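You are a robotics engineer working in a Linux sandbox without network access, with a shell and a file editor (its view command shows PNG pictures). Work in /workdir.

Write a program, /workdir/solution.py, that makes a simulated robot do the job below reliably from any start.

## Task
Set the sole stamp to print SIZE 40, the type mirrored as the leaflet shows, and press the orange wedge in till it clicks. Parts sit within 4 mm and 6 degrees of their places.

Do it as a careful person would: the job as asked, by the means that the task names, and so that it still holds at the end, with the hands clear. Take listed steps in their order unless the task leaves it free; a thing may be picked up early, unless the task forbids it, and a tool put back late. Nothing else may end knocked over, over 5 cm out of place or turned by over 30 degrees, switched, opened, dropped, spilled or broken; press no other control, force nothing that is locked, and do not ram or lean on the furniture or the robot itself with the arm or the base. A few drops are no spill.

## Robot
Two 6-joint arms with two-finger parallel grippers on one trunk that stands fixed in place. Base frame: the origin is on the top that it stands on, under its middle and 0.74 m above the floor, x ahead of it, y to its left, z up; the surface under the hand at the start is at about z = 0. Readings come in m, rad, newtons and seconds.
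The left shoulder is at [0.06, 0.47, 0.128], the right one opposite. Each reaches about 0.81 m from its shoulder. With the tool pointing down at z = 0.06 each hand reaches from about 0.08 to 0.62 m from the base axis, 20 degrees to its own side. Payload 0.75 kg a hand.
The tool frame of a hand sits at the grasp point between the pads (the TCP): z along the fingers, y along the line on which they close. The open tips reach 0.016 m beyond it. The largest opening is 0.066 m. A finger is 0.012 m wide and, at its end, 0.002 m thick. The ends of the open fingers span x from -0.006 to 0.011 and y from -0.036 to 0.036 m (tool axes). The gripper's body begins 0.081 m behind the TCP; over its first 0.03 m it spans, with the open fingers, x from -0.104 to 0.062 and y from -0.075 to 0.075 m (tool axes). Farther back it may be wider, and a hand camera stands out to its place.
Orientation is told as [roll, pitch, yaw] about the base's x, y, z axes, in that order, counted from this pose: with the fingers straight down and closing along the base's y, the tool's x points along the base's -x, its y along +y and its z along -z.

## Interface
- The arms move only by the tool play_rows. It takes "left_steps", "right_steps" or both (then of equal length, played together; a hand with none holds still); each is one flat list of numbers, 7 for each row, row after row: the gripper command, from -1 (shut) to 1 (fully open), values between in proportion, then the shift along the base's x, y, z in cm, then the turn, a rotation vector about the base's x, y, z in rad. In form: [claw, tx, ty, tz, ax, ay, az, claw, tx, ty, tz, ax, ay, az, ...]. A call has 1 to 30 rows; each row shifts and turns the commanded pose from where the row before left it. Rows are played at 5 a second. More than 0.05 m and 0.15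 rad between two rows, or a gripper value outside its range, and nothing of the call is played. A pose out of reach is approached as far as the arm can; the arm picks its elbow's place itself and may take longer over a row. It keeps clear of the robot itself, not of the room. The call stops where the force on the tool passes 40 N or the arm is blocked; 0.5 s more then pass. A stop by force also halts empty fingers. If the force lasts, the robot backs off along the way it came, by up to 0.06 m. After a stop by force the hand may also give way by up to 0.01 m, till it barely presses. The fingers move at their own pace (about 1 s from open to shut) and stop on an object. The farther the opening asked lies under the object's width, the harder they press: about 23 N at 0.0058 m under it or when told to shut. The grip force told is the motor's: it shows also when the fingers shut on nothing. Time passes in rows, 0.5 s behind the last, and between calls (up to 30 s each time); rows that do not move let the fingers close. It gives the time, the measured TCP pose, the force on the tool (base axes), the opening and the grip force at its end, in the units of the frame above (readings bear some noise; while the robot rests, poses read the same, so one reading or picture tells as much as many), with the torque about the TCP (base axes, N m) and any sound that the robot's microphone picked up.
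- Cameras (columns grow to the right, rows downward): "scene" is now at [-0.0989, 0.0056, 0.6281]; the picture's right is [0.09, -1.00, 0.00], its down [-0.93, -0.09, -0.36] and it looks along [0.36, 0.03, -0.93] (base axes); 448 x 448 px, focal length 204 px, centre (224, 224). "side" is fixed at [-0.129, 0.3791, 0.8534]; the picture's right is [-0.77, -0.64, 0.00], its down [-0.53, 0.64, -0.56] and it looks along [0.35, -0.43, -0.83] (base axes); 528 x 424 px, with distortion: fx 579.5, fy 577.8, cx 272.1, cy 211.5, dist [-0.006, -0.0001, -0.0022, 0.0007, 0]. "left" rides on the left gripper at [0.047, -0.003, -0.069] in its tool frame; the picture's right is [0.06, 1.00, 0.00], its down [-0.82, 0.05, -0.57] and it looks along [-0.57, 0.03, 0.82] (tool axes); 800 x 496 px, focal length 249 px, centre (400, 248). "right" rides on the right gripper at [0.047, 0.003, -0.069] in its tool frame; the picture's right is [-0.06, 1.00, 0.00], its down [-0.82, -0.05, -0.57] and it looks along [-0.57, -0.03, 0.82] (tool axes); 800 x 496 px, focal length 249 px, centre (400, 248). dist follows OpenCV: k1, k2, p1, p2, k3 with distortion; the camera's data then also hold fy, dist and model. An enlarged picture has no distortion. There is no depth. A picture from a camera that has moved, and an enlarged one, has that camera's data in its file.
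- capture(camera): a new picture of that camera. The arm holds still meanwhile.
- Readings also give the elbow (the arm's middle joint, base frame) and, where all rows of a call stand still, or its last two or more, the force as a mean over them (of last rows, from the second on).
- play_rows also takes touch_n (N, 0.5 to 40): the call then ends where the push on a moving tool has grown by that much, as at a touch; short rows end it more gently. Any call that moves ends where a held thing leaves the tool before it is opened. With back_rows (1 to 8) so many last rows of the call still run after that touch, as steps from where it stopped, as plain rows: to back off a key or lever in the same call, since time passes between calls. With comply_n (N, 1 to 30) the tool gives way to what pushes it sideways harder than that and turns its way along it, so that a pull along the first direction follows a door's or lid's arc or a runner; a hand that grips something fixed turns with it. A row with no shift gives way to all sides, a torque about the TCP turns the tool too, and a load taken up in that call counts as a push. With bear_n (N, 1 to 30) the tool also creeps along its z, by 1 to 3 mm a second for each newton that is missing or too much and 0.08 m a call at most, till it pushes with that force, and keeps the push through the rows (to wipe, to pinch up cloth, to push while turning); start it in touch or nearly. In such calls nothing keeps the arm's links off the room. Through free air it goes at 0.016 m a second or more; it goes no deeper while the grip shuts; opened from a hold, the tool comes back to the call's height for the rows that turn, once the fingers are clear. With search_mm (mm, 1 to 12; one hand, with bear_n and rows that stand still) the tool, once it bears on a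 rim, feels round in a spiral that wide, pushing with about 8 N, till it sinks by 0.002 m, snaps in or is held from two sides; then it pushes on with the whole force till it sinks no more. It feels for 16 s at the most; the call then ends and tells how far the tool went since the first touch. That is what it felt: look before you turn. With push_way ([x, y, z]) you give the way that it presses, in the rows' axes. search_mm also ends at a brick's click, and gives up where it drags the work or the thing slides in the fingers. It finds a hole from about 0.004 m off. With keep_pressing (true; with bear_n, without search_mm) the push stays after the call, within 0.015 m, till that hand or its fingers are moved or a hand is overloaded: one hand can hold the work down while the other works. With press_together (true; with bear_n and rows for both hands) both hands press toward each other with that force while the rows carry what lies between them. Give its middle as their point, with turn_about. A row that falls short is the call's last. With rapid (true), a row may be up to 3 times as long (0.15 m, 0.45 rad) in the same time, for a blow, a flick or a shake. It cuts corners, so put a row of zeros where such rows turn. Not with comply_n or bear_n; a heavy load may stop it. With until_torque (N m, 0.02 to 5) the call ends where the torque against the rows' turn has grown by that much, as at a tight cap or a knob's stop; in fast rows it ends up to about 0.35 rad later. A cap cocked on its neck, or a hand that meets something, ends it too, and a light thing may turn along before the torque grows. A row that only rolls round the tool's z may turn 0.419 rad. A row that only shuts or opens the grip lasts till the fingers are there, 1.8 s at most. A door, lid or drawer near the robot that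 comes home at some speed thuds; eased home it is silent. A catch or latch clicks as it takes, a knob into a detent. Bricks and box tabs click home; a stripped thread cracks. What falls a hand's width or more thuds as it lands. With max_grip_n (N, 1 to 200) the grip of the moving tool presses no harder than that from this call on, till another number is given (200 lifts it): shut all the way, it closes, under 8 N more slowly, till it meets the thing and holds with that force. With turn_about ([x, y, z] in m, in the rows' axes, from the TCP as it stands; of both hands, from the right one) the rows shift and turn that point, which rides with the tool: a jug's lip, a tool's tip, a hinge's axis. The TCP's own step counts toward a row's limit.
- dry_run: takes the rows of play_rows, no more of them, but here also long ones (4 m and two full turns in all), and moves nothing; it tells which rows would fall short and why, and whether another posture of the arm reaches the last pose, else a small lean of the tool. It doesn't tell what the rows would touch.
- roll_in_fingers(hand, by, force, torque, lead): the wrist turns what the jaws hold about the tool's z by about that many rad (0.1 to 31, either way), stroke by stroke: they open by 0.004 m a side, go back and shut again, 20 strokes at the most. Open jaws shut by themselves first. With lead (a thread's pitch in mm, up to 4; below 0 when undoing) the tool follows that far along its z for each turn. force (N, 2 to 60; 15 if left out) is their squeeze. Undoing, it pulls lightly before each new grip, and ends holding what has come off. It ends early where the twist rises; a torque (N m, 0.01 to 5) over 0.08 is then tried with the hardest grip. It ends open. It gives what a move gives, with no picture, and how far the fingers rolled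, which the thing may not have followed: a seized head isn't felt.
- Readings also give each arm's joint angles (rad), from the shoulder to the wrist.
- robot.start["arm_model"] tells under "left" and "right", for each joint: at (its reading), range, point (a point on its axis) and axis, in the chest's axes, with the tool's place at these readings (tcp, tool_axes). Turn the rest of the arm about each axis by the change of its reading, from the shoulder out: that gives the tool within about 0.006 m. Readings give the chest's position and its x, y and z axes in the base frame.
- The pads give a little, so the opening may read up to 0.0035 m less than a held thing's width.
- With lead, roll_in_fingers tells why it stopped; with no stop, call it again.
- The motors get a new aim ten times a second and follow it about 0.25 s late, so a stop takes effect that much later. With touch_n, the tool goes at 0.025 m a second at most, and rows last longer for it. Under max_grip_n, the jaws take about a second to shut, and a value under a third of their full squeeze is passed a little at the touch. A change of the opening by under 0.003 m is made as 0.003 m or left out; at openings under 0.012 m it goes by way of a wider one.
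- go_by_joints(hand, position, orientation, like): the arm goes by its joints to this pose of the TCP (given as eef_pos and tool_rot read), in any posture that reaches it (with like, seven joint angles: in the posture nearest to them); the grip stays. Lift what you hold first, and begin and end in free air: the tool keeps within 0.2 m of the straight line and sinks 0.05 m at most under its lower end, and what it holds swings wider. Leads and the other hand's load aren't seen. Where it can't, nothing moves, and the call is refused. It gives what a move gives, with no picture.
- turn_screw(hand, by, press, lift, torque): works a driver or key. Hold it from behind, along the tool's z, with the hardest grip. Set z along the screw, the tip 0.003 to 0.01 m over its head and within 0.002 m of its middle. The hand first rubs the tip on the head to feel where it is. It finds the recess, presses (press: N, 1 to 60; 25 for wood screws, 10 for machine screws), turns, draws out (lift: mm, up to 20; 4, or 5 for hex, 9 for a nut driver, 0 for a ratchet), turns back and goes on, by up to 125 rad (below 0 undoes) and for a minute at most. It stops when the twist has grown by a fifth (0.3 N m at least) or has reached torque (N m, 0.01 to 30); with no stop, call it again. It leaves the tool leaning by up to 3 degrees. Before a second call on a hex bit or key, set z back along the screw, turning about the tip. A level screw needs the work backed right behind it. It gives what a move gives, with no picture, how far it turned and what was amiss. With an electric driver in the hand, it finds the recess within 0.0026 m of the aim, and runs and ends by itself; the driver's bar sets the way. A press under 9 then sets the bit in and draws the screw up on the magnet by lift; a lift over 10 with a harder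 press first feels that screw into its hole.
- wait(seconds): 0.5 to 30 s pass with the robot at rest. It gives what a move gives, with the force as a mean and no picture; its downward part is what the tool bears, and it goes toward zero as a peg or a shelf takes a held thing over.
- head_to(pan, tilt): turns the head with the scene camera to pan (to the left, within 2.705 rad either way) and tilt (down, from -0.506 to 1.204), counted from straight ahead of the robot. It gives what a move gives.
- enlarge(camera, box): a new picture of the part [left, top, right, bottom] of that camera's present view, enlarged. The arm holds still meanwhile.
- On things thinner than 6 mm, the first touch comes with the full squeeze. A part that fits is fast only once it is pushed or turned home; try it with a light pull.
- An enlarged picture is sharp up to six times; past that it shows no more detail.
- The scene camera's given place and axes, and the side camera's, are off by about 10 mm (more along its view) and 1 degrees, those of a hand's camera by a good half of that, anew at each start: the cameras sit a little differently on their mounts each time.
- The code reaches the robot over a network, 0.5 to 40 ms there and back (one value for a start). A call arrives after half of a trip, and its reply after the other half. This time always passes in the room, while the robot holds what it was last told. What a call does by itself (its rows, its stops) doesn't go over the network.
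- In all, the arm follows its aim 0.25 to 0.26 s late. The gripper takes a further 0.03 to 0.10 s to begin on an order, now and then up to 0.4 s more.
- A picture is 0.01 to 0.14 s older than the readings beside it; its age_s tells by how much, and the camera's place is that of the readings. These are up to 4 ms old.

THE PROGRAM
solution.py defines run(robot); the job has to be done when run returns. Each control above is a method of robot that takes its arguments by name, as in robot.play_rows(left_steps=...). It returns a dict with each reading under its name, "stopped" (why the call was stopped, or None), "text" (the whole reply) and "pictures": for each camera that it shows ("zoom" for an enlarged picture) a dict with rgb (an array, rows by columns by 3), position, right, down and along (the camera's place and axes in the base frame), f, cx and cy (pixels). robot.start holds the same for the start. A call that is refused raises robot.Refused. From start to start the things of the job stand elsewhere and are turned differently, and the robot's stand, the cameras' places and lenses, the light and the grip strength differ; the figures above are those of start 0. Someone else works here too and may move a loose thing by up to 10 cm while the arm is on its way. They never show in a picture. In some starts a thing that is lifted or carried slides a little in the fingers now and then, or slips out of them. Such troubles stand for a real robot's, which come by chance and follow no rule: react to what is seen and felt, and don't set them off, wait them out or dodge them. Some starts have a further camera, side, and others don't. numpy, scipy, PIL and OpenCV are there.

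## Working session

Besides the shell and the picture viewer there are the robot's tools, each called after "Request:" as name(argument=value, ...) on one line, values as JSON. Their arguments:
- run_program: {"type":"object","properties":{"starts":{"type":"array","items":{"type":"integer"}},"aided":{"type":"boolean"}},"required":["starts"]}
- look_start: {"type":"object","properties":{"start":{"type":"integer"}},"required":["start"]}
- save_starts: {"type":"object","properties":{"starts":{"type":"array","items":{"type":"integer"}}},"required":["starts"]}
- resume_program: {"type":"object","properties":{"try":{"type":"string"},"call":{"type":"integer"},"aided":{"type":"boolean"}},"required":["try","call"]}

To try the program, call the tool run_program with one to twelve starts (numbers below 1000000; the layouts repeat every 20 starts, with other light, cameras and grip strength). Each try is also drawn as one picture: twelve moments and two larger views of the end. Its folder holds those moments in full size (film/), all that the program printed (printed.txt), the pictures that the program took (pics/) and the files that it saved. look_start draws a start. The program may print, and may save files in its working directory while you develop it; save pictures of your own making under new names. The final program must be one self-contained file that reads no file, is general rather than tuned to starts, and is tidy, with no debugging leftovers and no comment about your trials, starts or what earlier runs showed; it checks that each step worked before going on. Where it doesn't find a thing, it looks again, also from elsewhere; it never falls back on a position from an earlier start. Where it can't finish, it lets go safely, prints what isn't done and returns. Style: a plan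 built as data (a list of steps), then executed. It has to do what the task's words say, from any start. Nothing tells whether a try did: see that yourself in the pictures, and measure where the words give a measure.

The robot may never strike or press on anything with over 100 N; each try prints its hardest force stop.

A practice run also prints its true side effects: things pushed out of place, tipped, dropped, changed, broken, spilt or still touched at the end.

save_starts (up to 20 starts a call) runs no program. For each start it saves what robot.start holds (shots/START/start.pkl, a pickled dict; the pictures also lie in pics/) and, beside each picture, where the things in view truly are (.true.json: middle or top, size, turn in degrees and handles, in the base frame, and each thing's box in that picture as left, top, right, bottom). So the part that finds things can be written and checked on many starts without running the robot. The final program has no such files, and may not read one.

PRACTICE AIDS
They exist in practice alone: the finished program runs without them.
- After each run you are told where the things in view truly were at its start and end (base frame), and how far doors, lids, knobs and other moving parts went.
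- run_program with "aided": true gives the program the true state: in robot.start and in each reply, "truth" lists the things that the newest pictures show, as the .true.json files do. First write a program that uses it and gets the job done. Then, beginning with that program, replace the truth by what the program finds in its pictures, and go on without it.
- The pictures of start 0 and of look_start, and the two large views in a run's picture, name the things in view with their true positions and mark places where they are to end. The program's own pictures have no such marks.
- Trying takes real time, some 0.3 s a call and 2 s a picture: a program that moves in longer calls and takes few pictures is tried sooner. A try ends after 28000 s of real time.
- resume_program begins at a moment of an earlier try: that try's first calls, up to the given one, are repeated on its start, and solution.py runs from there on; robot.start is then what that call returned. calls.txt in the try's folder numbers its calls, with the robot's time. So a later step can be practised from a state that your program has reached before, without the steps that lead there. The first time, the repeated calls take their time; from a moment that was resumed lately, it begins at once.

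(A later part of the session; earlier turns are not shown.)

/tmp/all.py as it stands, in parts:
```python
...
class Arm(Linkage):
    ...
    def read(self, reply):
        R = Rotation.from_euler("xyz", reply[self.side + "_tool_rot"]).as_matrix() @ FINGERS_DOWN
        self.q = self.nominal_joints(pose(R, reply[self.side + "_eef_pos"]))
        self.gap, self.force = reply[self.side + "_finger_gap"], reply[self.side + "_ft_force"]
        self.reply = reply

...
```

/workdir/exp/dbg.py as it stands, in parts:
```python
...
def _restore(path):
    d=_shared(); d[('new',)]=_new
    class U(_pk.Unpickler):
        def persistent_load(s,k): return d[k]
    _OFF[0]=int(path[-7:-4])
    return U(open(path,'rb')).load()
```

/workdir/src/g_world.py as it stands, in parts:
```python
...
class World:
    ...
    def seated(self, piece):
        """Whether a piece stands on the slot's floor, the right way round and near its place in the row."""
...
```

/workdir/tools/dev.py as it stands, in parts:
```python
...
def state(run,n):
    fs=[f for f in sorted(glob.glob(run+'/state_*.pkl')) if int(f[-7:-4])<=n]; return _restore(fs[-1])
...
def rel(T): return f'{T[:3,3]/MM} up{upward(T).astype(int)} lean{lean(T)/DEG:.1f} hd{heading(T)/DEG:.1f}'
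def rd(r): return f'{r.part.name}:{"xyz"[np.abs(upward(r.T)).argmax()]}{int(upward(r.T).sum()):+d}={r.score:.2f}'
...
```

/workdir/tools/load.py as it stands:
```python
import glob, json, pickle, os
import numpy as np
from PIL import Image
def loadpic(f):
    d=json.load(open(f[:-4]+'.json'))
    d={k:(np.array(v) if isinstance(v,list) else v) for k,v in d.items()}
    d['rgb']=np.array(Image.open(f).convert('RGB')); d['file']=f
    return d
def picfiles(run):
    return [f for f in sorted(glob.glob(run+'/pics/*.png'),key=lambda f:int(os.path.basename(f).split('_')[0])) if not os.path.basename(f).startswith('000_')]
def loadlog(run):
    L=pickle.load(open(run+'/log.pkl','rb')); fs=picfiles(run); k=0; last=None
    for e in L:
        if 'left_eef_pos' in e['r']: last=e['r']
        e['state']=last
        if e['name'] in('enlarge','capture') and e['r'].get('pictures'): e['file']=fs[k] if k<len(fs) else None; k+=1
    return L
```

```bash
cd /workdir && grep -n -B6 -A14 "near the robot's body" runs/028_start89/trace.txt | head -50 | cut -c1-260; grep -B8 -A3 "cannot reach" runs/028_start86/trace.txt runs/028_start88/trace.txt -h | cut -c1-200
```

```text
259-[966]   kept 0 moved [-1.7  0.1 -0.4 -6.9  6.6  8.2] ERR[ 0.3 -4.9  0.4] tilt 0/0 inholder [ 0.1 -0.7  0.4] up[0 0 1] lean0.7 hd0.3
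260-[966]   kept 4 moved [-1.7 -0.1 -0.3 -6.9  6.6  4.2] ERR[ 0.2 -4.7  0.4] tilt 0/0 inholder [ 0.4 -0.   0.6] up[0 0 1] lean0.7 hd0.0
261-[1056] TROUBLE the spacer is nowhere to be seen
262-[1056] LETGO None
263-[1062] SEARCH spacer
264-[1066] inspect 0
265:[1067] TROUBLE the left arm stopped: stopped in row 26 (left hand): the arm was blocked (arm near the robot's body); the commanded pose is now the measured one
266-[1067] LETGO None
267-[1068]   back_off [-92.2 355.8 119.7]
268-[1075]   holder moved [-0.2  0.5 -1.2 -1.7  2.1  4.4]
269-[1075]   fallen (array([-58.9, -28.3,   7.4]), array([ 57.9, -20.9,   8.3]))
270-[1077]   holder moved [ 0.4  0.3  0.3 -2.4 -1.7 -3.8]
271-[1077]   fallen (array([-30.9, -27.2,   7.6]), array([ -9.8, -21.5,   7.8]))
272-[1077] BLIND left tip [-20.3 -24.3   2.7] closing [0. 1. 0.] pitch 15 open 14 cost 6.7 [344.   36.   11.5] up[0 0 1] lean0.0 hd-173.1
273-[1084]   settled [-0.2  1.  -2.4  4.2  0.5  0.4]
274-[1085]   contact glide miss [ 0.5 -1.4  1.  -8.5 -1.7  3.1] F [0.2 0.2 3.3]
275-[1085] LETGO ('spacer', 0.0134)
276-[1086]   gap 0.0 asked 0 force 21.8
277-[1093] SEARCH spacer
278-[1096] inspect 0
279:[1097] TROUBLE the left arm stopped: stopped in row 25 (left hand): the arm was blocked (arm near the robot's body); the commanded pose is now the measured one
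280-[1097] LETGO None
281-[1098]   back_off [-105.2  359.9  131.2]
282-[1103] SEARCH spacer
283-[1108] inspect 0
284-[1109] TROUBLE the left arm fell short of its aim
285-[1109] LETGO None
286-[1118]   holder moved [-0.  -0.3 -0.3  1.4  1.2  3.4]
287-[1118]   fallen (array([-59.3, -28.4,   7.4]), array([ 58.1, -21. ,   8.4]))
288-[1121]   holder moved [ 0.1  0.3  0.3 -2.6 -1.5 -3.1]
289-[1121]   fallen (array([-43.8, -27.3,   7.5]), array([ 12. , -21.7,   8.1]))
290-[1121] BLIND left tip [-11.6 -24.5   2.8] closing [-0. -1. -0.] pitch 0 open 14 cost 5.5 [344.   36.   11.5] up[0 0 1] lean0.0 hd-173.1
291-[1124] TROUBLE the left arm fell short of its aim
292-[1124] LETGO None
293-[1125] TROUBLE the left arm fell short of its aim
[47] PLAN 0 left slot pitch 0 tip [0. 0. 3.] open 36 cost 0.2
[49] examined 0 [419.8 211.8  21. ] up[0 0 1] lean0.0 hd141.5 0:z+1=0.87 S:z+1=-0.04 0:z-1=-0.08 moved [ 0.6 -0.2 -0.  -0.   0.   5.5] ERR[ 2.8 -2.2  0. ] tilt 0/0 
[49]   kept 7 moved [ 0.5 -0.2  0.   0.  -0.   2. ] ERR[ 2.7 -1.9  0. ] tilt 0/0 
[50]   settled [ 1.   0.5  1.1  4.  -2.6  5.6]
[51]   contact glide miss [-0.3 -0.   1.   2.2  3.6  0.8] F [1.2 0.5 2. ]
[51]   settled [-0.3 -0.   1.   2.2  3.6  0.8]
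[52]   gap 21.1 asked 0 force 32.8
[55] DROP 0 [  5.5 -12.5  -0. ]
[55] TROUBLE the left arm cannot reach along its way
[55] LETGO ('0', 0.0211)
[56]   gap 21.1 asked 0 force 33.0
[59]   contact glide miss [ 0.2  0.4  1.1  2.5  1.8 -2.3] F [-0.3 -1.1  1.4]
--
[232]   kept 0 moved [ 0.3 -0.7 -0.2  3.2  0.5  0.6] ERR[7.2 1.4 0. ] tilt 0/0 inholder [ 0.4 -0.3  0.8] up[0 0 1] lean0.3 hd0.1
[232] PLAN E right slot pitch 20 tip [4. 0. 3.] open 36 cost 3.1
[236] examined E [ 264.4 -258.9   21. ] up[0 0 1] lean0.0 hd-92.2 E:z+1=0.79 L:z+1=0.17 E:z+1=0.10 moved [ 0.4  0.  -0.   0.  -0.  14.5] ERR[7.4 0.1 0. ] tilt 0/0 
[238]   settled [ 1.   0.1  2.   6.  -4.7 -0.4]
[239]   contact glide miss [ 0.2 -0.4  0.6  2.   0.5  0.9] F [2.3 0.3 3.1]
[239]   settled [ 0.2 -0.4  0.6  2.   0.5  0.9]
[240]   gap 21.5 asked 0 force 20.2
[243] DROP E [19.1  1.3 -0. ]
[243] TROUBLE the right arm cannot reach along its way
[243] LETGO ('E', 0.0215)
[244]   gap 21.5 asked 0 force 20.7
[247]   contact glide miss [ 1.5  0.3  0.6 -5.  -3.7 -7. ] F [1.2 0.3 2.8]
```

```bash
cd /workdir && cat > /tmp/t.py <<'E'
exec(open('/workdir/tools/dev.py').read())
run='runs/028_start89'; L=loadlog(run)
for n in list(range(1052,1070))+list(range(1106,1111))+list(range(1122,1128)):
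    e=L[n]; r=e['r']
    if e['name']=='play_rows':
        side='left' if 'left_steps' in e['kw'] else 'right'
        rows=np.array(e['kw'][side+'_steps']).reshape(-1,7)
        print(n,side,len(rows),'sum',rows[:,1:4].sum(axis=0),'pos',np.array(r[side+'_eef_pos'])*1000,'q',np.array(r[side+'_joint angles']),[l[:150] for l in r['text'].split('\n') if 'reach' in l or 'stopped' in l])
    else: print(n,e['name'],e['kw'].get('camera'))
job=state(run,1059)
for p in job.world.pieces: print(p.model.name,rel(p.T),p.looks,[rd(r) for r in sorted(p.readings,key=lambda r:-r.score)[:2]])
print(job.arms[0].lag*1000)
E
python3 /tmp/t.py 2>&1 | cut -c1-330
```

```text
1052 right 4 sum [-0.49  0.05 -0.15] pos [ 171.9 -442.9  158.1] q [ 0.22 -0.89  0.    2.48  0.01  1.5   2.33] []
1053 enlarge right
1054 right 30 sum [-0.86 -8.79  5.79] pos [ 161.3 -528.7  212.5] q [-0.73 -0.73  0.    2.24  0.12  1.78 -0.27] []
1055 right 29 sum [-5.95 -5.22 -6.93] pos [ 103.9 -581.5  149.6] q [-1.53 -0.61  0.    2.42  0.2   1.62 -2.58] []
1056 enlarge right
1057 right 30 sum [11.78 16.77 13.72] pos [ 219.3 -414.7  278.7] q [ 0.29 -0.64  0.    1.96  0.04  1.78  0.31] []
1058 enlarge scene
1059 enlarge scene
1060 enlarge scene
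1061 enlarge scene
1062 enlarge scene
1063 enlarge scene
1064 enlarge scene
1065 enlarge scene
1066 enlarge scene
1067 left 30 sum [-33.8    0.25 -20.18] pos [-83.7 355.9 104.1] q [ 2.22 -0.53  0.    2.51  0.25  1.17  1.53] ["stopped in row 26 (left hand): the arm was blocked (arm near the robot's body); the commanded pose is now the measured one"]
1068 left 4 sum [0.  0.  3.2] pos [-83.5 355.8 134.5] q [ 2.22 -0.57  0.    2.42  0.24  1.29  1.55] []
1069 left 26 sum [29.62  8.05 14.48] pos [208.3 429.5 280. ] q [ 0.26 -0.63  0.    1.95  0.01  1.86  0.31] []
1106 enlarge scene
1107 enlarge scene
1108 enlarge scene
1109 left 30 sum [-33.1    2.19 -20.64] pos [-88.2 374.3 109.3] q [ 2.29 -0.56  0.    2.51  0.26  1.21  1.46] ["left hand out of reach, approached as far as the arm can: row 24 (row 24: the arm would meet the robot's body; short by 0.013 m and 0.017 rad)"]
1110 left 28 sum [32.43 -2.28 20.63] pos [237.7 350.4 307.5] q [ 0.52 -0.47  0.    1.76  0.08  1.82  0.69] []
1122 right 30 sum [-12.36 -44.33  12.1 ] pos [ 222.1 -416.   276.3] q [ 0.27 -0.64  0.    1.97  0.04  1.76  0.29] []
1123 right 1 sum [0. 0. 0.] pos [ 222.  -416.3  276.2] q [ 0.27 -0.64  0.    1.97  0.04  1.76  0.29] []
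1124 left 30 sum [ 18.32 -41.9  -17.81] pos [407.6  72.7 240.1] q [0.85 0.81 0.   0.24 0.01 2.05 1.13] ['left hand out of reach, approached as far as the arm can: row 20 (row 20: the arm is stretched; short by 0.025 m and 0.0 rad)']
1125 left 30 sum [-18.44  42.23  17.69] pos [409.2  75.  239.9] q [0.84 0.82 0.   0.22 0.01 2.06 1.13] ['left hand out of reach, approached as far as the arm can: row 1 (row 1: the arm is stretched; short by 0.035 m and 0.035 rad)']
1126 left 30 sum [ 2.68 -1.34  1.95] pos [409.3  75.1 240. ] q [0.84 0.82 0.   0.22 0.01 2.06 1.13] ['left hand out of reach, approached as far as the arm can: row 1 (row 1: the arm is stretched; short by 0.044 m and 0.035 rad)']
1127 left 30 sum [-0.85  0.46 -0.58] pos [409.8  74.6 238.1] q [0.84 0.82 0.   0.23 0.01 2.05 1.13] ['left hand out of reach, approached as far as the arm can: row 1 (row 1: the arm is stretched; short by 0.047 m and 0.035 rad)']
R [ 374.25 -274.02   21.  ] up[0 0 1] lean0.0 hd-91.0 0 ['R:z+1=0.84', 'R:z+1=0.82']
Z [ 315.08 -390.47    8.5 ] up[1 0 0] lean0.0 hd-115.1 0 ['Z:x+1=0.90', 'S:x+1=0.85']
S [ 403.92 -333.19   21.  ] up[0 0 1] lean0.0 hd126.0 0 ['S:z+1=0.79', 'E:z+1=0.43']
L [ 302.32 -273.42   21.  ] up[0 0 1] lean0.0 hd-90.6 0 ['L:z+1=0.84', 'L:z+1=0.83']
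I [ 362.24 -187.46   21.  ] up[0 0 1] lean0.0 hd-9.4 1 ['I:z+1=0.87', '7:z+1=0.18']
E [ 444.62 -277.11    7.  ] up[1 0 0] lean0.0 hd-24.0 0 ['E:x+1=0.86', 'E:x-1=0.86']
3 [307.41 221.34  21.  ] up[0 0 1] lean0.0 hd-90.6 0 ['3:z+1=0.89', '3:z+1=0.62']
7 [379.31 166.62  21.  ] up[0 0 1] lean0.0 hd-90.3 0 ['7:z+1=0.82', '7:y+1=0.59']
wedge [266.99 128.58  16.  ] up[-1  0  0] lean0.0 hd-103.7 0 ['wedge:x-1=0.95', 'wedge:x-1=0.94']
0 [402.96 -30.06  28.9 ] up[0 0 1] lean0.3 hd-173.2 7 ['0:z+1=0.67', 'S:z+1=-0.06']
4 [385.9  -32.59  28.81] up[0 0 1] lean0.3 hd-173.3 0 ['4:z+1=0.84', '4:z-1=0.06']
[[28.62  5.38]
 [-4.82 11.13]
 [ 3.6   7.52]
 [-1.9   1.42]
 [ 5.41  2.55]
 [31.01  5.29]]
```

```bash
cd /workdir && cat > /tmp/t.py <<'E'
exec(open('/workdir/tools/dev.py').read())
run='runs/028_start89'; L=loadlog(run)
for n in (1108,1109,1124,1125,1126):
    r=L[n]['r']; print(n,r.get('clock'),[l for l in r['text'].split('\n') if not l.startswith(('left_','right_','chest','head'))])
job=state(run,1068); job=state(run,1067)
for p in job.world.pieces: 
    if p.model.name=='0': print(p.model.name,rel(p.T),p.looks,[rd(r) for r in sorted(p.readings,key=lambda r:-r.score)[:2]])
for f in sorted(glob.glob(run+'/state_*.pkl'),key=lambda f:int(f.split('_')[-1][:-4])):
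    n=int(f.split('_')[-1][:-4]); j=_restore(f); print(n,j.arms[0].lag[:,0]*1000,j.arms[1].lag[:,0]*1000,[rel(p.T)[:28] for p in j.world.pieces if p.model.name=='0' and not j.world.seated(p)])
import glob
for run in sorted(glob.glob('runs/0[12]*')):
    try: L=pickle.load(open(run+'/log.pkl','rb'))
    except Exception: continue
    k=0
    for i,e in enumerate(L):
        t=e['r'].get('text','')
        if e['name']=='play_rows' and 'out of reach' in t and k<3:
            k+=1; side='left' if 'left_steps' in e['kw'] else 'right'
            print(run,i,len(e['kw'][side+'_steps'])//7,'dt %.1f'%(e['r']['clock']-next(x['r']['clock'] for x in L[i-1::-1] if 'clock' in x['r'])),[l[:190] for l in t.split('\n') if 'reach' in l or 'Played' in l])
E
python3 /tmp/t.py 2>&1 | cut -c1-420
```

```text
1108 None ['6.01 times; it has an f, cx and cy of its own']
1109 3311.8 ['clock: 3311.8', "left hand out of reach, approached as far as the arm can: row 24 (row 24: the arm would meet the robot's body; short by 0.013 m and 0.017 rad)", "left joints allow a turn about the tool's z of: [4.538, -1.571]", 'stops so far: 2']
1124 3352.2 ['clock: 3352.2', 'left hand out of reach, approached as far as the arm can: row 20 (row 20: the arm is stretched; short by 0.025 m and 0.0 rad)', "left joints allow a turn about the tool's z of: [4.189, -1.92]", 'stops so far: 2']
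1125 3353.0 ['clock: 3353.0', 'left hand out of reach, approached as far as the arm can: row 1 (row 1: the arm is stretched; short by 0.035 m and 0.035 rad)', "left joints allow a turn about the tool's z of: [4.189, -1.92]", 'stops so far: 2']
1126 3354.0 ['clock: 3354.0', 'left hand out of reach, approached as far as the arm can: row 1 (row 1: the arm is stretched; short by 0.044 m and 0.035 rad)', "left joints allow a turn about the tool's z of: [4.189, -1.92]", 'stops so far: 2']
0 [402.96 -30.06  28.9 ] up[0 0 1] lean0.3 hd-173.2 7 ['0:z+1=0.67', 'S:z+1=-0.06']
0 [0. 0. 0. 0. 0. 0.] [0. 0. 0. 0. 0. 0.] []
37 [ 16.38   5.79 -12.03  -4.54  11.1   12.86] [  1.23   3.45 -10.94  -2.81  12.63   3.63] []
67 [11.22  0.63 -6.07 -2.43  6.75 11.93] [  1.67  -5.19  -0.8  -12.03   1.55   0.02] ['[356.02  36.52  13.  ] up[0 ']
84 [ 16.26   4.65 -11.63  -3.46  11.04  12.04] [  1.97  -5.07  -3.19 -10.23  -0.06   3.12] ['[356.08  37.29  13.  ] up[0 ']
88 [ 16.26   4.65 -11.63  -3.46  11.04  12.04] [-4.21 15.59 -9.65 -0.93  2.67 -5.52] ['[372.63 -35.41  23.5 ] up[-1']
110 [ -0.99 -10.47   4.93  -8.27  -1.12   7.85] [-5.46  9.05 -9.09 -0.1   6.22 -4.85] ['[344.5   35.31   7.5 ] up[-1']
126 [  4.59  -6.56  -4.43   5.45   9.15 -11.38] [-5.46  9.05 -9.09 -0.1   6.22 -4.85] ['[345.11  35.63  13.  ] up[0 ']
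155 [ 9.4   7.39 -8.9   0.92  3.05  3.33] [ -5.38   3.91 -21.6    4.83  15.63  -9.97] []
171 [  1.05 -10.41  -0.07   0.99   5.28  -4.95] [-11.76  16.47 -13.84  -0.3    6.43  -8.75] []
184 [ -1.41 -11.59   5.44   6.83  10.63   4.97] [-11.76  16.47 -13.84  -0.3    6.43  -8.75] []
200 [  1.09  -0.55 -19.12  -0.13  18.08   8.7 ] [-11.76  16.47 -13.84  -0.3    6.43  -8.75] []
205 [  7.98   5.86 -15.48  -2.98  10.96   6.52] [-11.76  16.47 -13.84  -0.3    6.43  -8.75] []
223 [  7.98   5.86 -15.48  -2.98  10.96   6.52] [ -2.79   3.05 -17.13   3.72  14.11  -6.04] []
239 [ 1.21 -7.3   0.47  4.07  8.13  0.53] [-10.86   9.35 -11.79  -0.68   5.64 -11.22] []
246 [ 10.87   6.32 -10.89  -1.83   9.17  12.73] [-10.86   9.35 -11.79  -0.68   5.64 -11.22] []
345 [ 17.04   1.18 -18.85   1.26  11.09  13.48] [ 11.21   3.15 -12.72   1.29   4.85   6.21] []
351 [ 17.04   1.18 -18.85   1.26  11.09  13.48] [ -6.41  -6.28 -10.65  -3.92  -0.1  -13.36] []
373 [15.63  4.71 -2.55 -0.38  6.41 15.37] [-5.33  9.58 -3.91 -2.98  2.43 -4.44] []
469 [26.33  2.12 -5.36  1.6   5.49 27.37] [ 4.08  3.38 -3.55 -2.68 -3.5   1.79] []
475 [26.33  2.12 -5.36  1.6   5.49 27.37] [-5.44 -8.26 -4.87  0.85 -5.17 -3.  ] []
570 [ 23.39   2.7  -11.04  -0.93   8.1   24.58] [  0.83   7.79 -15.64  -5.9    5.17   6.37] []
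576 [ 23.39   2.7  -11.04  -0.93   8.1   24.58] [ -8.33  -6.9  -13.83  -2.58   2.54  -2.99] []
593 [ 23.39   2.7  -11.04  -0.93   8.1   24.58] [-4.03 11.75 -9.49  8.39 -0.32 -4.71] []
689 [29.46 -1.98 -6.56  3.84  8.92 27.61] [10.08  0.02 -9.78  0.82  2.05  8.38] []
694 [29.46 -1.98 -6.56  3.84  8.92 27.61] [-9.1  17.99 -8.74 -3.9  -1.21 -7.49] []
706 [29.46 -1.98 -6.56  3.84  8.92 27.61] [-3.56 -1.9  -0.8  -2.15  0.27  3.67] []
711 [29.46 -1.98 -6.56  3.84  8.92 27.61] [ -6.71  13.36 -12.52  -7.48   2.28  -3.34] []
733 [28.38 -2.25  9.88 -6.17  2.77 30.19] [ -5.02  15.01 -11.73  -5.71  -1.89  -0.07] []
829 [28.67  5.95 -6.57 -3.26  5.95 29.69] [ 4.19  7.26 -5.67  1.46  2.19  4.13] []
834 [28.67  5.95 -6.57 -3.26  5.95 29.69] [  1.07  21.43 -14.48  -7.67  -1.53   4.87] []
932 [31.21  0.13 -4.51  5.44  3.57 28.91] [  2.53   8.84 -11.51   2.91   1.65   6.25] []
937 [31.21  0.13 -4.51  5.44  3.57 28.91] [ -4.71  17.02 -12.53  -9.75  -2.19  -2.7 ] []
959 [28.62 -4.82  3.6  -1.9   5.41 31.01] [ -4.38  17.57 -16.38  -6.18  -0.18  -4.34] []
1056 [21.45 -1.4  -1.63  6.45  2.83 18.62] [ 3.64 -0.16 -0.57  3.37 -2.45  7.16] ['[-61.51 381.55   7.5 ] up[-1']
1062 [21.45 -1.4  -1.63  6.45  2.83 18.62] [  3.21  19.93 -14.58 -11.67  -0.17   0.78] ['[-61.51 381.55   7.5 ] up[-1']
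1067 [21.45 -1.4  -1.63  6.45  2.83 18.62] [  3.21  19.93 -14.58 -11.67  -0.17   0.78] ['[-61.51 381.55   7.5 ] up[-1']
1072 [ 11.62  20.49 -12.28  -4.17 -10.49  17.32] [  3.21  19.93 -14.58 -11.67  -0.17   0.78] ['[-61.51 381.55   7.5 ] up[-1']
1093 [  1.26  17.19 -31.2   -5.14   2.98   7.55] [ 10.12   7.48  -7.08 -12.6   -2.69   9.14] ['[-61.51 381.55   7.5 ] up[-1']
1097 [  1.26  17.19 -31.2   -5.14   2.98   7.55] [ 10.12   7.48  -7.08 -12.6   -2.69   9.14] ['[-61.51 381.55   7.5 ] up[-1']
1103 [ -7.26   6.56 -24.51 -11.89  21.62  -3.29] [ 10.12   7.48  -7.08 -12.6   -2.69   9.14] ['[-61.51 381.55   7.5 ] up[-1']
1109 [ -7.26   6.56 -24.51 -11.89  21.62  -3.29] [ 10.12   7.48  -7.08 -12.6   -2.69   9.14] ['[-61.51 381.55   7.5 ] up[-1']
1114 [ 17.5  -17.44  -0.9   12.45  43.36  21.06] [ 10.12   7.48  -7.08 -12.6   -2.69   9.14] ['[-61.51 381.55   7.5 ] up[-1']
1124 [ 43.81 -39.48  20.44  35.4   43.3   44.01] [ 15.59   8.31  -7.23 -14.16  -2.6   16.11] ['[-61.51 381.55   7.5 ] up[-1']
1125 [ 43.81 -39.48  20.44  35.4   43.3   44.01] [ 15.59   8.31  -7.23 -14.16  -2.6   16.11] ['[-61.51 381.55   7.5 ] up[-1']
1126 [ 43.81 -39.48  20.44  35.4   43.3   44.01] [ 15.59   8.31  -7.23 -14.16  -2.6   16.11] ['[-61.51 381.55   7.5 ] up[-1']
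1127 [ 43.81 -39.48  20.44  35.4   43.3   44.01] [ 15.59   8.31  -7.23 -14.16  -2.6   16.11] ['[-61.51 381.55   7.5 ] up[-1']
1128 [ 43.81 -39.48  20.44  35.4   43.3   44.01] [ 15.59   8.31  -7.23 -14.16  -2.6   16.11] ['[-61.51 381.55   7.5 ] up[-1']
1129 [ 43.81 -39.48  20.44  35.4   43.3   44.01] [ 15.59   8.31  -7.23 -14.16  -2.6   16.11] ['[-61.51 381.55   7.5 ] up[-1']
1130 [ 43.81 -39.48  20.44  35.4   43.3   44.01] [ 15.59   8.31  -7.23 -14.16  -2.6   16.11] ['[-61.51 381.55   7.5 ] up[-1']
1131 [ 43.81 -39.48  20.44  35.4   43.3   44.01] [ 15.59   8.31  -7.23 -14.16  -2.6   16.11] ['[-61.51 381.55   7.5 ] up[-1']
1132 [ 43.81 -39.48  20.44  35.4   43.3   44.01] [ 15.59   8.31  -7.23 -14.16  -2.6   16.11] ['[-61.51 381.55   7.5 ] up[-1']
1133 [ 43.81 -39.48  20.44  35.4   43.3   44.01] [ 15.59   8.31  -7.23 -14.16  -2.6   16.11] ['[-61.51 381.55   7.5 ] up[-1']
1134 [ 43.81 -39.48  20.44  35.4   43.3   44.01] [ 15.59   8.31  -7.23 -14.16  -2.6   16.11] ['[-61.51 381.55   7.5 ] up[-1']
runs/010_start0 297 12 dt 2.7 ["left hand out of reach, approached as far as the arm can: row 11 (row 11: the arm would meet the robot's body; short by 0.01 m and 0.0 rad)"]
runs/010_start0 310 21 dt 4.3 ["right hand out of reach, approached as far as the arm can: row 19 (row 19: the arm would meet the robot's body; short by 0.009 m and 0.0 rad)"]
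runs/010_start0 393 11 dt 2.5 ["left hand out of reach, approached as far as the arm can: row 10 (row 10: the arm would meet the robot's body; short by 0.005 m and 0.0 rad)"]
runs/010_start3 126 5 dt 1.0 ["left hand out of reach, approached as far as the arm can: row 2 (row 2: the arm would meet the robot's body; short by 0.004 m and 0.0 rad)"]
runs/010_start3 135 6 dt 1.3 ["left hand out of reach, approached as far as the arm can: row 4 (row 4: the arm would meet the robot's body; short by 0.004 m and 0.0 rad)"]
runs/010_start3 141 7 dt 2.1 ["left hand out of reach, approached as far as the arm can: row 1 (row 1: the arm would meet the robot's body; short by 0.005 m and 0.017 rad)"]
runs/010_start5 87 5 dt 1.3 ["left hand out of reach, approached as far as the arm can: row 4 (row 4: the arm would meet the robot's body; short by 0.003 m and 0.0 rad)"]
runs/010_start5 120 30 dt 3.7 ["left hand out of reach, approached as far as the arm can: row 14 (row 14: the arm would meet the robot's body; short by 0.005 m and 0.07 rad)"]
runs/028_start89 1109 30 dt 13.6 ["left hand out of reach, approached as far as the arm can: row 24 (row 24: the arm would meet the robot's body; short by 0.013 m and 0.017 rad)"]
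runs/028_start89 1124 30 dt 4.7 ['left hand out of reach, approached as far as the arm can: row 20 (row 20: the arm is stretched; short by 0.025 m and 0.0 rad)']
runs/028_start89 1125 30 dt 0.8 ['left hand out of reach, approached as far as the arm can: row 1 (row 1: the arm is stretched; short by 0.035 m and 0.035 rad)']
```

```bash
cd /workdir && wc -l src/*.py && cat tools/build.sh && cat tools/resume.sh && cat src/a_geometry.py src/b_models.py
```

```text
   196 src/a_geometry.py
   198 src/b_models.py
   240 src/c_edges.py
   239 src/d_arm.py
    75 src/e_landmarks.py
   222 src/f_pieces.py
   218 src/g_world.py
   294 src/h_planner.py
   331 src/i_looking.py
   258 src/j_job.py
    56 src/k_plan.py
  2327 total
#!/bin/sh
cd /workdir; if [ -z "$1" ]; then cat src/*.py > solution.py; else cat src/*.py exp/rec.py exp/dbg.py exp/$1.py > solution.py; fi; python3 -c "import solution" && wc -l solution.py
#!/bin/sh
# usage: resume.sh RUN STATE  -> solution.py continuing from that dumped state
cd /workdir; cat src/*.py exp/rec.py exp/dbg.py exp/e6.py > solution.py
cat >> solution.py <<X
_JI=Job.__init__
def _ji(self,robot):
    self.troubles=${3:-0}
    self.__dict__.update(_restore('/workdir/runs/$1/state_$2.pkl').__dict__)
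    for arm in self.arms:
        if arm.side+'_eef_pos' in robot.start: arm.read(robot.start)
Job.__init__=_ji
X
python3 -c "import solution" && wc -l solution.py
import itertools
import re
from dataclasses import dataclass, replace

import cv2
import numpy as np
from scipy.optimize import least_squares, linear_sum_assignment
from scipy.spatial import ConvexHull
from scipy.spatial.transform import Rotation

MM = 0.001
DEG = np.pi / 180
X, Y, Z = np.eye(3)


# ---------------------------------------------------------------- rigid poses

def rot(vector):
    return cv2.Rodrigues(np.asarray(vector, float))[0]


def rotvec(R):
    cosine = (R[0, 0] + R[1, 1] + R[2, 2] - 1) / 2
    if cosine < -0.9:
        return Rotation.from_matrix(R[:3, :3]).as_rotvec()
    sines = np.array([R[2, 1] - R[1, 2], R[0, 2] - R[2, 0], R[1, 0] - R[0, 1]]) / 2
    return unit(sines) * np.arctan2(norm(sines), cosine)


def pose(R=None, p=(0, 0, 0)):
    T = np.eye(4)
    if R is not None:
        T[:3, :3] = R
    T[:3, 3] = p
    return T


def level_pose(x, y, z, yaw):
    return pose(rot(Z * yaw), (x, y, z))


def heading(T):
    return float(np.arctan2(T[1, 0], T[0, 0]))


def inv(T):
    return pose(T[:3, :3].T, -T[:3, :3].T @ T[:3, 3])


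def apply(T, points):
    return np.asarray(points) @ T[:3, :3].T + T[:3, 3]


def nudged(T, change):
    """T turned about its own origin by change[3:] and shifted by change[:3]."""
    return pose(rot(change[3:]) @ T[:3, :3], T[:3, 3] + change[:3])


def shifted(T, shift):
    return pose(T[:3, :3], T[:3, 3] + shift)


def difference(A, B):
    """The change for which nudged(B, change) is A."""
    return np.r_[A[:3, 3] - B[:3, 3], rotvec(A[:3, :3] @ B[:3, :3].T)]


def close_to(A, B, shift, turn):
    change = difference(A, B)
    return norm(change[:3]) < shift and norm(change[3:]) < turn


def steps_between(A, B, shift, turn):
    """Poses that lead straight from A to B in steps of less than this shift and this turn."""
    change = difference(B, A)
    count = int(max(norm(change[:3]) / shift, norm(change[3:]) / turn)) + 1
    return [nudged(A, change * (k + 1) / count) for k in range(count)]


def norm(v):
    return float(np.linalg.norm(v))


def unit(v):
    return v / np.maximum(np.linalg.norm(v, axis=-1, keepdims=True), 1e-12)


def angle(a, b):
    return float(np.arccos(np.clip(unit(a) @ unit(b), -1, 1)))


def wrap(a):
    return (a + np.pi) % (2 * np.pi) - np.pi


def turn_onto(a, b):
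    """The shortest rotation that takes direction a to direction b."""
    return rot(unit(np.cross(a, b)) * angle(a, b))


def box_corners(low, high):
    return np.array(list(itertools.product(*zip(low, high))), float)


def directions(vectors):
    """The distinct lines along which these vectors run."""
    kept = []
    for way in unit(vectors):
        if all(abs(way @ other) < 0.9999 for other in kept):
            kept.append(way)
    return np.array(kept)


class Solid:
    """A convex body: its corners, face planes and sharp edges."""

    def __init__(self, points):
        points = np.asarray(points, float)
        hull = ConvexHull(points)
        self.corners = points[hull.vertices]
        self.low, self.high = self.corners.min(axis=0), self.corners.max(axis=0)
        planes = []
        for plane in hull.equations:
            if not any(plane[:3] @ other[:3] > 0.9999 for other in planes):
                planes.append(plane)
        self.planes = np.array(planes)
        on = np.abs(self.heights(self.corners)) < 2e-5
        edges, faces = [], []
        for i, j in itertools.combinations(range(len(self.corners)), 2):
            shared = np.flatnonzero(on[i] & on[j])
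            if len(shared) == 2:
                edges.append(self.corners[[i, j]])
                faces.append(shared)
        self.edges, self.edge_faces = np.array(edges), np.array(faces)
        self.normals = directions(self.planes[:, :3])
        self.ways = directions(self.edges[:, 1] - self.edges[:, 0])

    def heights(self, points):
        return points @ self.planes[:, :3].T + self.planes[:, 3]

    def hides(self, eye, points, margin=0.0):
        """Which points the body, grown by margin, covers as seen from eye."""
        start = self.heights(eye) - margin
        slope = self.heights(points) - margin - start
        with np.errstate(divide="ignore", invalid="ignore"):
            cross = -start / slope
        enter = np.where(slope < 0, cross, -np.inf).max(axis=1)
        leave = np.where(slope >= 0, cross, np.inf).min(axis=1)
        return np.maximum(enter, 0) < np.minimum(leave, 1)


def block(low, high):
    """A box between two corners that are given in mm."""
    return Solid(box_corners(low, high) * MM)


class Placed:
    """A solid at a pose, or swept from there to a second one, that wants a margin round it."""

    def __init__(self, solid, T, margin=0.0, until=None):
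        self.corners = apply(T, solid.corners)
        self.normals, self.ways = solid.normals @ T[:3, :3].T, solid.ways @ T[:3, :3].T
        if until is not None:
            way = unit(until[:3, 3] - T[:3, 3])
            self.corners = np.vstack([self.corners, apply(until, solid.corners)])
            self.normals = np.vstack([self.normals, np.cross(self.ways, way)])
            self.ways = np.vstack([self.ways, way])
        self.margin = margin
        self.low, self.high = self.corners.min(axis=0) - margin, self.corners.max(axis=0) + margin

    def gap(self, other):
        """The widest gap along any separating axis, less both margins."""
        across = np.cross(self.ways[:, None], other.ways[None]).reshape(-1, 3)
        axes = np.vstack([self.normals, other.normals, across])
        axes = unit(axes[np.einsum("ij,ij->i", axes, axes) > 1e-4])
        mine, theirs = self.corners @ axes.T, other.corners @ axes.T
        apart = np.maximum(mine.min(axis=0) - theirs.max(axis=0), theirs.min(axis=0) - mine.max(axis=0))
        return apart.max() - self.margin - other.margin


class Obstacles:
    def __init__(self, bodies):
        self.bodies = list(bodies)
        self.low = np.array([body.low for body in self.bodies])
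        self.high = np.array([body.high for body in self.bodies])

    def clearance(self, movers, enough=12 * MM, too_little=0.0):
        """The least gap between the movers and the obstacles, exact between the two limits."""
        least = enough
        for mover in movers:
            bounds = np.maximum(self.low - mover.high, mover.low - self.high).max(axis=1)
            for k in np.argsort(bounds):
                if bounds[k] >= least or least < too_little:
                    break
                least = min(least, mover.gap(self.bodies[k]))
        return least


# ---------------------------------------------------------------- the things of the job
# A model's lines(eye) lists (start, end, outward, cue). The cue weighs the log colour channels
# to a value that falls outward across the edge; it is None where any step will do.

DARK = np.full(3, -0.5)
BRASS, ORANGE, BROWN = np.array([-0.5, 1.9, -1.4]), np.array([1.2, -1.2, 0]), np.array([0.8, 0, -0.8])


def rectangle(low, high, height, cue=None):
    """The four edges of a level rectangle."""
    (x0, y0), (x1, y1) = low, high
    corners = np.array([(x0, y0, height), (x1, y0, height), (x1, y1, height), (x0, y1, height)])
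    return [(corners[k], corners[(k + 1) % 4], way, cue) for k, way in enumerate((-Y, X, Y, -X))]


def segment_distance(points, starts, ends):
    """Distances (points, segments) in any number of dimensions."""
    way, offset = ends - starts, points[:, None] - starts
    along = np.clip(np.sum(offset * way, axis=2) / np.maximum(np.sum(way * way, axis=1), 1e-12), 0, 1)
    return np.linalg.norm(offset - along[..., None] * way, axis=2)


class Body(Solid):
    """A convex thing of one colour."""

    def __init__(self, points, cue):
        super().__init__(points)
        self.cue = cue

    def lines(self, eye):
        middles = self.edges.mean(axis=1)
        normals = self.planes[self.edge_faces, :3]
        facing = np.einsum("efc,ec->ef", normals, unit(eye - middles))
        lines = []
        for ends, middle, pair, (one, other) in zip(self.edges, middles, normals, facing):
            if one * other <= 0:
                lines.append((*ends, pair.sum(axis=0), self.cue))
            elif min(one, other) > 0.12 and pair[0] @ pair[1] < 0.9:
                lines.append((*ends, middle, None))
        return lines


class Part(Body):
    """A block about its middle: x runs along the row and z from its tapered foot to its face.

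    Sizes are in mm; strokes are the centre lines of the raised glyph, as seen from above.
    """

    STROKE = 1.2 * MM

    def __init__(self, name, width, strokes=(), two_way=False, height=26, taper=2, inset=(1.4, 1.4),
                 cue=BRASS):
        half = np.array([width, 22, height]) / 2
        foot = box_corners(-half + (*inset, 0), half * (1, 1, -1) - (*inset, 0))
        super().__init__(np.vstack([box_corners(-half + taper * Z, half), foot]) * MM, cue)
        self.name, self.two_way, self.size, self.taper = name, two_way, 2 * half * MM, taper * MM
        self.solids = [block(-half, half)]
        pieces = []
        for stroke in strokes:
            for start, end in itertools.pairwise(np.array([(x, y, half[2] + 0.5) for x, y in stroke])):
                pieces += itertools.pairwise(np.linspace(start, end, int(norm(end - start) / 4) + 2))
        self.strokes = np.array(pieces).reshape(-1, 2, 3) * MM

    def lines(self, eye):
        lines = super().lines(eye)
        sight = unit(eye - self.high * Z)
        if len(self.strokes) and sight[2] > 0.35:
            flat = self.strokes - (self.strokes @ sight)[..., None] * sight
            beside = unit(np.cross(flat[:, 1] - flat[:, 0], sight)) * self.STROKE
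            for side in (beside, -beside):
                nearest = segment_distance(flat.mean(axis=1) + side, flat[:, 0], flat[:, 1]).min(axis=1)
                free = nearest > 0.95 * self.STROKE
                lines += [(*(ends + way), way, DARK) for ends, way in zip(self.strokes[free], side[free])]
        return lines


def half_turned(points):
    """A stroke that goes on as its own image after half a turn."""
    return points + [(-x, -y) for x, y in points[::-1]]


OVAL = [(4.3 * np.sin(a), 7.9 * np.cos(a)) for a in np.linspace(0, 2 * np.pi, 15)]
PARTS = {part.name: part for part in (
    Part("0", 15, [OVAL], True),
    Part("4", 19, [[(-3.5, -8), (-3.5, 8), (6.7, -3.1), (-6.7, -3.1)]]),
    Part("E", 14, [[(-4.1, 8), (4, 8), (4, -8), (-4.1, -8)], [(-2.5, 0), (4, 0)]]),
    Part("Z", 17, [half_turned([(5.6, 8), (-5.6, 8)])], True),
    Part("I", 11, [[(0, 8), (0, -8)], [(-2, 8), (2, 8)], [(-2, -8), (2, -8)]], True),
    Part("S", 16, [half_turned([(-4.2, 5.7), (-2.5, 7.4), (0, 8), (2.6, 7.4), (4.5, 5.4), (4.6, 2.8),
                                (2.2, 0.5)])], True),
    Part("7", 12, [[(3.1, 8), (-3.1, 8), (0.8, -8)]]),
    Part("L", 13, [[(3.7, 8), (3.7, -8), (-3.7, -8)]]),
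    Part("R", 18, [[(6.2, -8), (6.2, 8), (0, 8), (-3.2, 7.2), (-5.1, 5.2), (-5.1, 2.8), (-3.2, 0.8),
                    (0, 0), (6.2, 0)], [(0, 0), (-6, -8)]]),
    Part("3", 20, [[(6.4, 5.9), (3.5, 7.5), (0, 7.9), (-3.7, 7.1), (-6, 5.1), (-6.1, 3), (-3.8, 0.8),
                    (0.7, 0), (-4, -0.9), (-6.3, -3), (-6.2, -5.2), (-3.7, -7.2), (0, -7.9),
                    (3.6, -7.5), (6.7, -5.9)]]),
    Part("spacer", 10, two_way=True, height=23, cue=None),
    Part("wedge", 16, two_way=True, height=34, taper=11, inset=(3.2, 1.2), cue=ORANGE),
)}
TYPE = ("0", "4", "spacer", "E", "Z", "I", "S")
ROW = (*TYPE, "wedge")


class Holder:
    """The origin lies in the middle of the slot's mouth; the row runs along x and reads upright to y."""

    height = 28 * MM
    slot = np.array([60.7, 11.75, 12.0]) * MM
    strip = block((-60, -29, 0), (60, -24, 0.5))
    plain_top = block((-66, -30, -1), (66, 30, 0))
    body = Body(box_corners((-85, -32, -26), (85, 32, 0)) * MM, DARK)
    tab = block((-30, 32, -26), (30, 62, -8))
    solids = [block((-85, -32, -28), (85, -11.75, 0)), block((-85, 11.75, -28), (85, 32, 0)),
              block((-85, -12, -28), (-60.7, 12, 0)), block((60.7, -12, -28), (85, 12, 0)),
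              block((-61, -12, -28), (61, 12, -12)), tab]

    def lines(self, eye):
        lines = [line for line in self.body.lines(eye)
                 if not (eye[1] > 0 and max(line[0][2], line[1][2]) < -0.01 and min(line[0][1], line[1][1]) > 0)]
        lines += rectangle(self.strip.low[:2], self.strip.high[:2], self.strip.high[2], 0.5 * BRASS)
        for start, end, way, _ in rectangle(-self.slot[:2], self.slot[:2], 0):
            lines.append((start, end, way, DARK if unit(eye - start) @ way < -0.05 else None))
        return lines


class Board(Body):
    """The origin lies in the middle of its top."""

    height = 8 * MM

    def __init__(self):
        super().__init__(box_corners((-90, -85, -8), (90, 85, 0)) * MM, BROWN)
        self.solids = [self]


class Leaflet:
    """A sheet that leans back toward y from its foot, in the middle of which the origin lies."""

    height = 0.0
    corners = np.array([(-210, 0, 7), (210, 0, 7), (210, 149, 265), (-210, 149, 265)]) * MM
    solids = [Solid(np.vstack([corners, corners * (1, 1, 0)]))]

    def lines(self, eye):
        return [(self.corners[k - 1], self.corners[k], way, None) for k, way in enumerate((-X, -Y, X, Z))]


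class Fingers:
    """The tips of both fingers at one opening, in the tool frame."""

    def __init__(self, gap):
        self.edges = []
        for side in (1, -1):
            near, far = (np.array([x, side * (gap / 2 / MM - 0.15), 15.9]) for x in (9, -1))
            outer = near + (0, side * 1.57, 0)
            for start, end, outward in ((near, outer, (1, 0, 1)), (near, far, (0, -side, 1)),
                                        (far, far + (-10.8, side * 3, -30), (-1, -0.3 * side, 0)),
                                        (outer, outer + (4.4, side * 9.85, -22), (1, side, 1))):
                self.edges.append((start * MM, end * MM, np.array(outward, float), DARK))

    def lines(self, eye):
        return self.edges


def finger(side):
    """The lower and the upper half of a shut finger."""
    tip, middle = box_corners((-1, 0, 16), (9, 1.7, 16)), box_corners((-12, 0, -14), (15, 15, -14))
    root = np.vstack([box_corners((-31, 0, -45), (28, 29, -45)), box_corners((-24, 0, -78), (22, 29, -78))])
    return [Solid(np.vstack(halves) * (1, side, 1) * MM) for halves in ((tip, middle), (middle, root))]


def slab(outline, half_width):
    """A plate along y with this outline in (x, z); in mm."""
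    return Solid(np.array([(x, y, z) for x, z in outline for y in (-half_width, half_width)]) * MM)


def drum(x, y, radius, height):
    """An upright cylinder; in mm."""
    return Solid(np.array([(x + radius * np.cos(a), y + radius * np.sin(a), z)
                           for a in np.arange(15, 360, 30) * DEG for z in (0, height)]) * MM)


HOLDER, BOARD, LEAFLET = Holder(), Board(), Leaflet()
TABLE = block((-2000, -2000, -100), (2000, 2000, 0))
TRUNK = [drum(0, 0, 51, 48), block((-34, -34, 0), (34, 34, 65)), drum(0, 0, 33, 103),
         slab([(-20, 100), (18, 100), (-130, 650), (-260, 650)], 20)]
ARM_BASES = [drum(60, y, *size) for y in (-470, 470) for size in ((102, 82), (55, 150))]
ROBOT = Obstacles([Placed(solid, np.eye(4), 6 * MM) for solid in TRUNK]
                  + [Placed(solid, np.eye(4), 20 * MM) for solid in ARM_BASES])
FINGERS = {side: finger(side) for side in (1, -1)}
FINGERTIP = np.array([4, 0, 16]) * MM
HAND_BODY = [block((-25, -78, -102), (25, 78, -76)),
             slab([(45, -68), (63, -80), (63, -96), (20, -96), (20, -80)], 15),
             slab([(-100, -97), (-117, -120), (-75, -141), (-30, -136), (-30, -116)], 25),
             block((-42, -42, -235), (42, 42, -100))]
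FOREARM = block((-35, -35, 0), (35, 35, 300))
```

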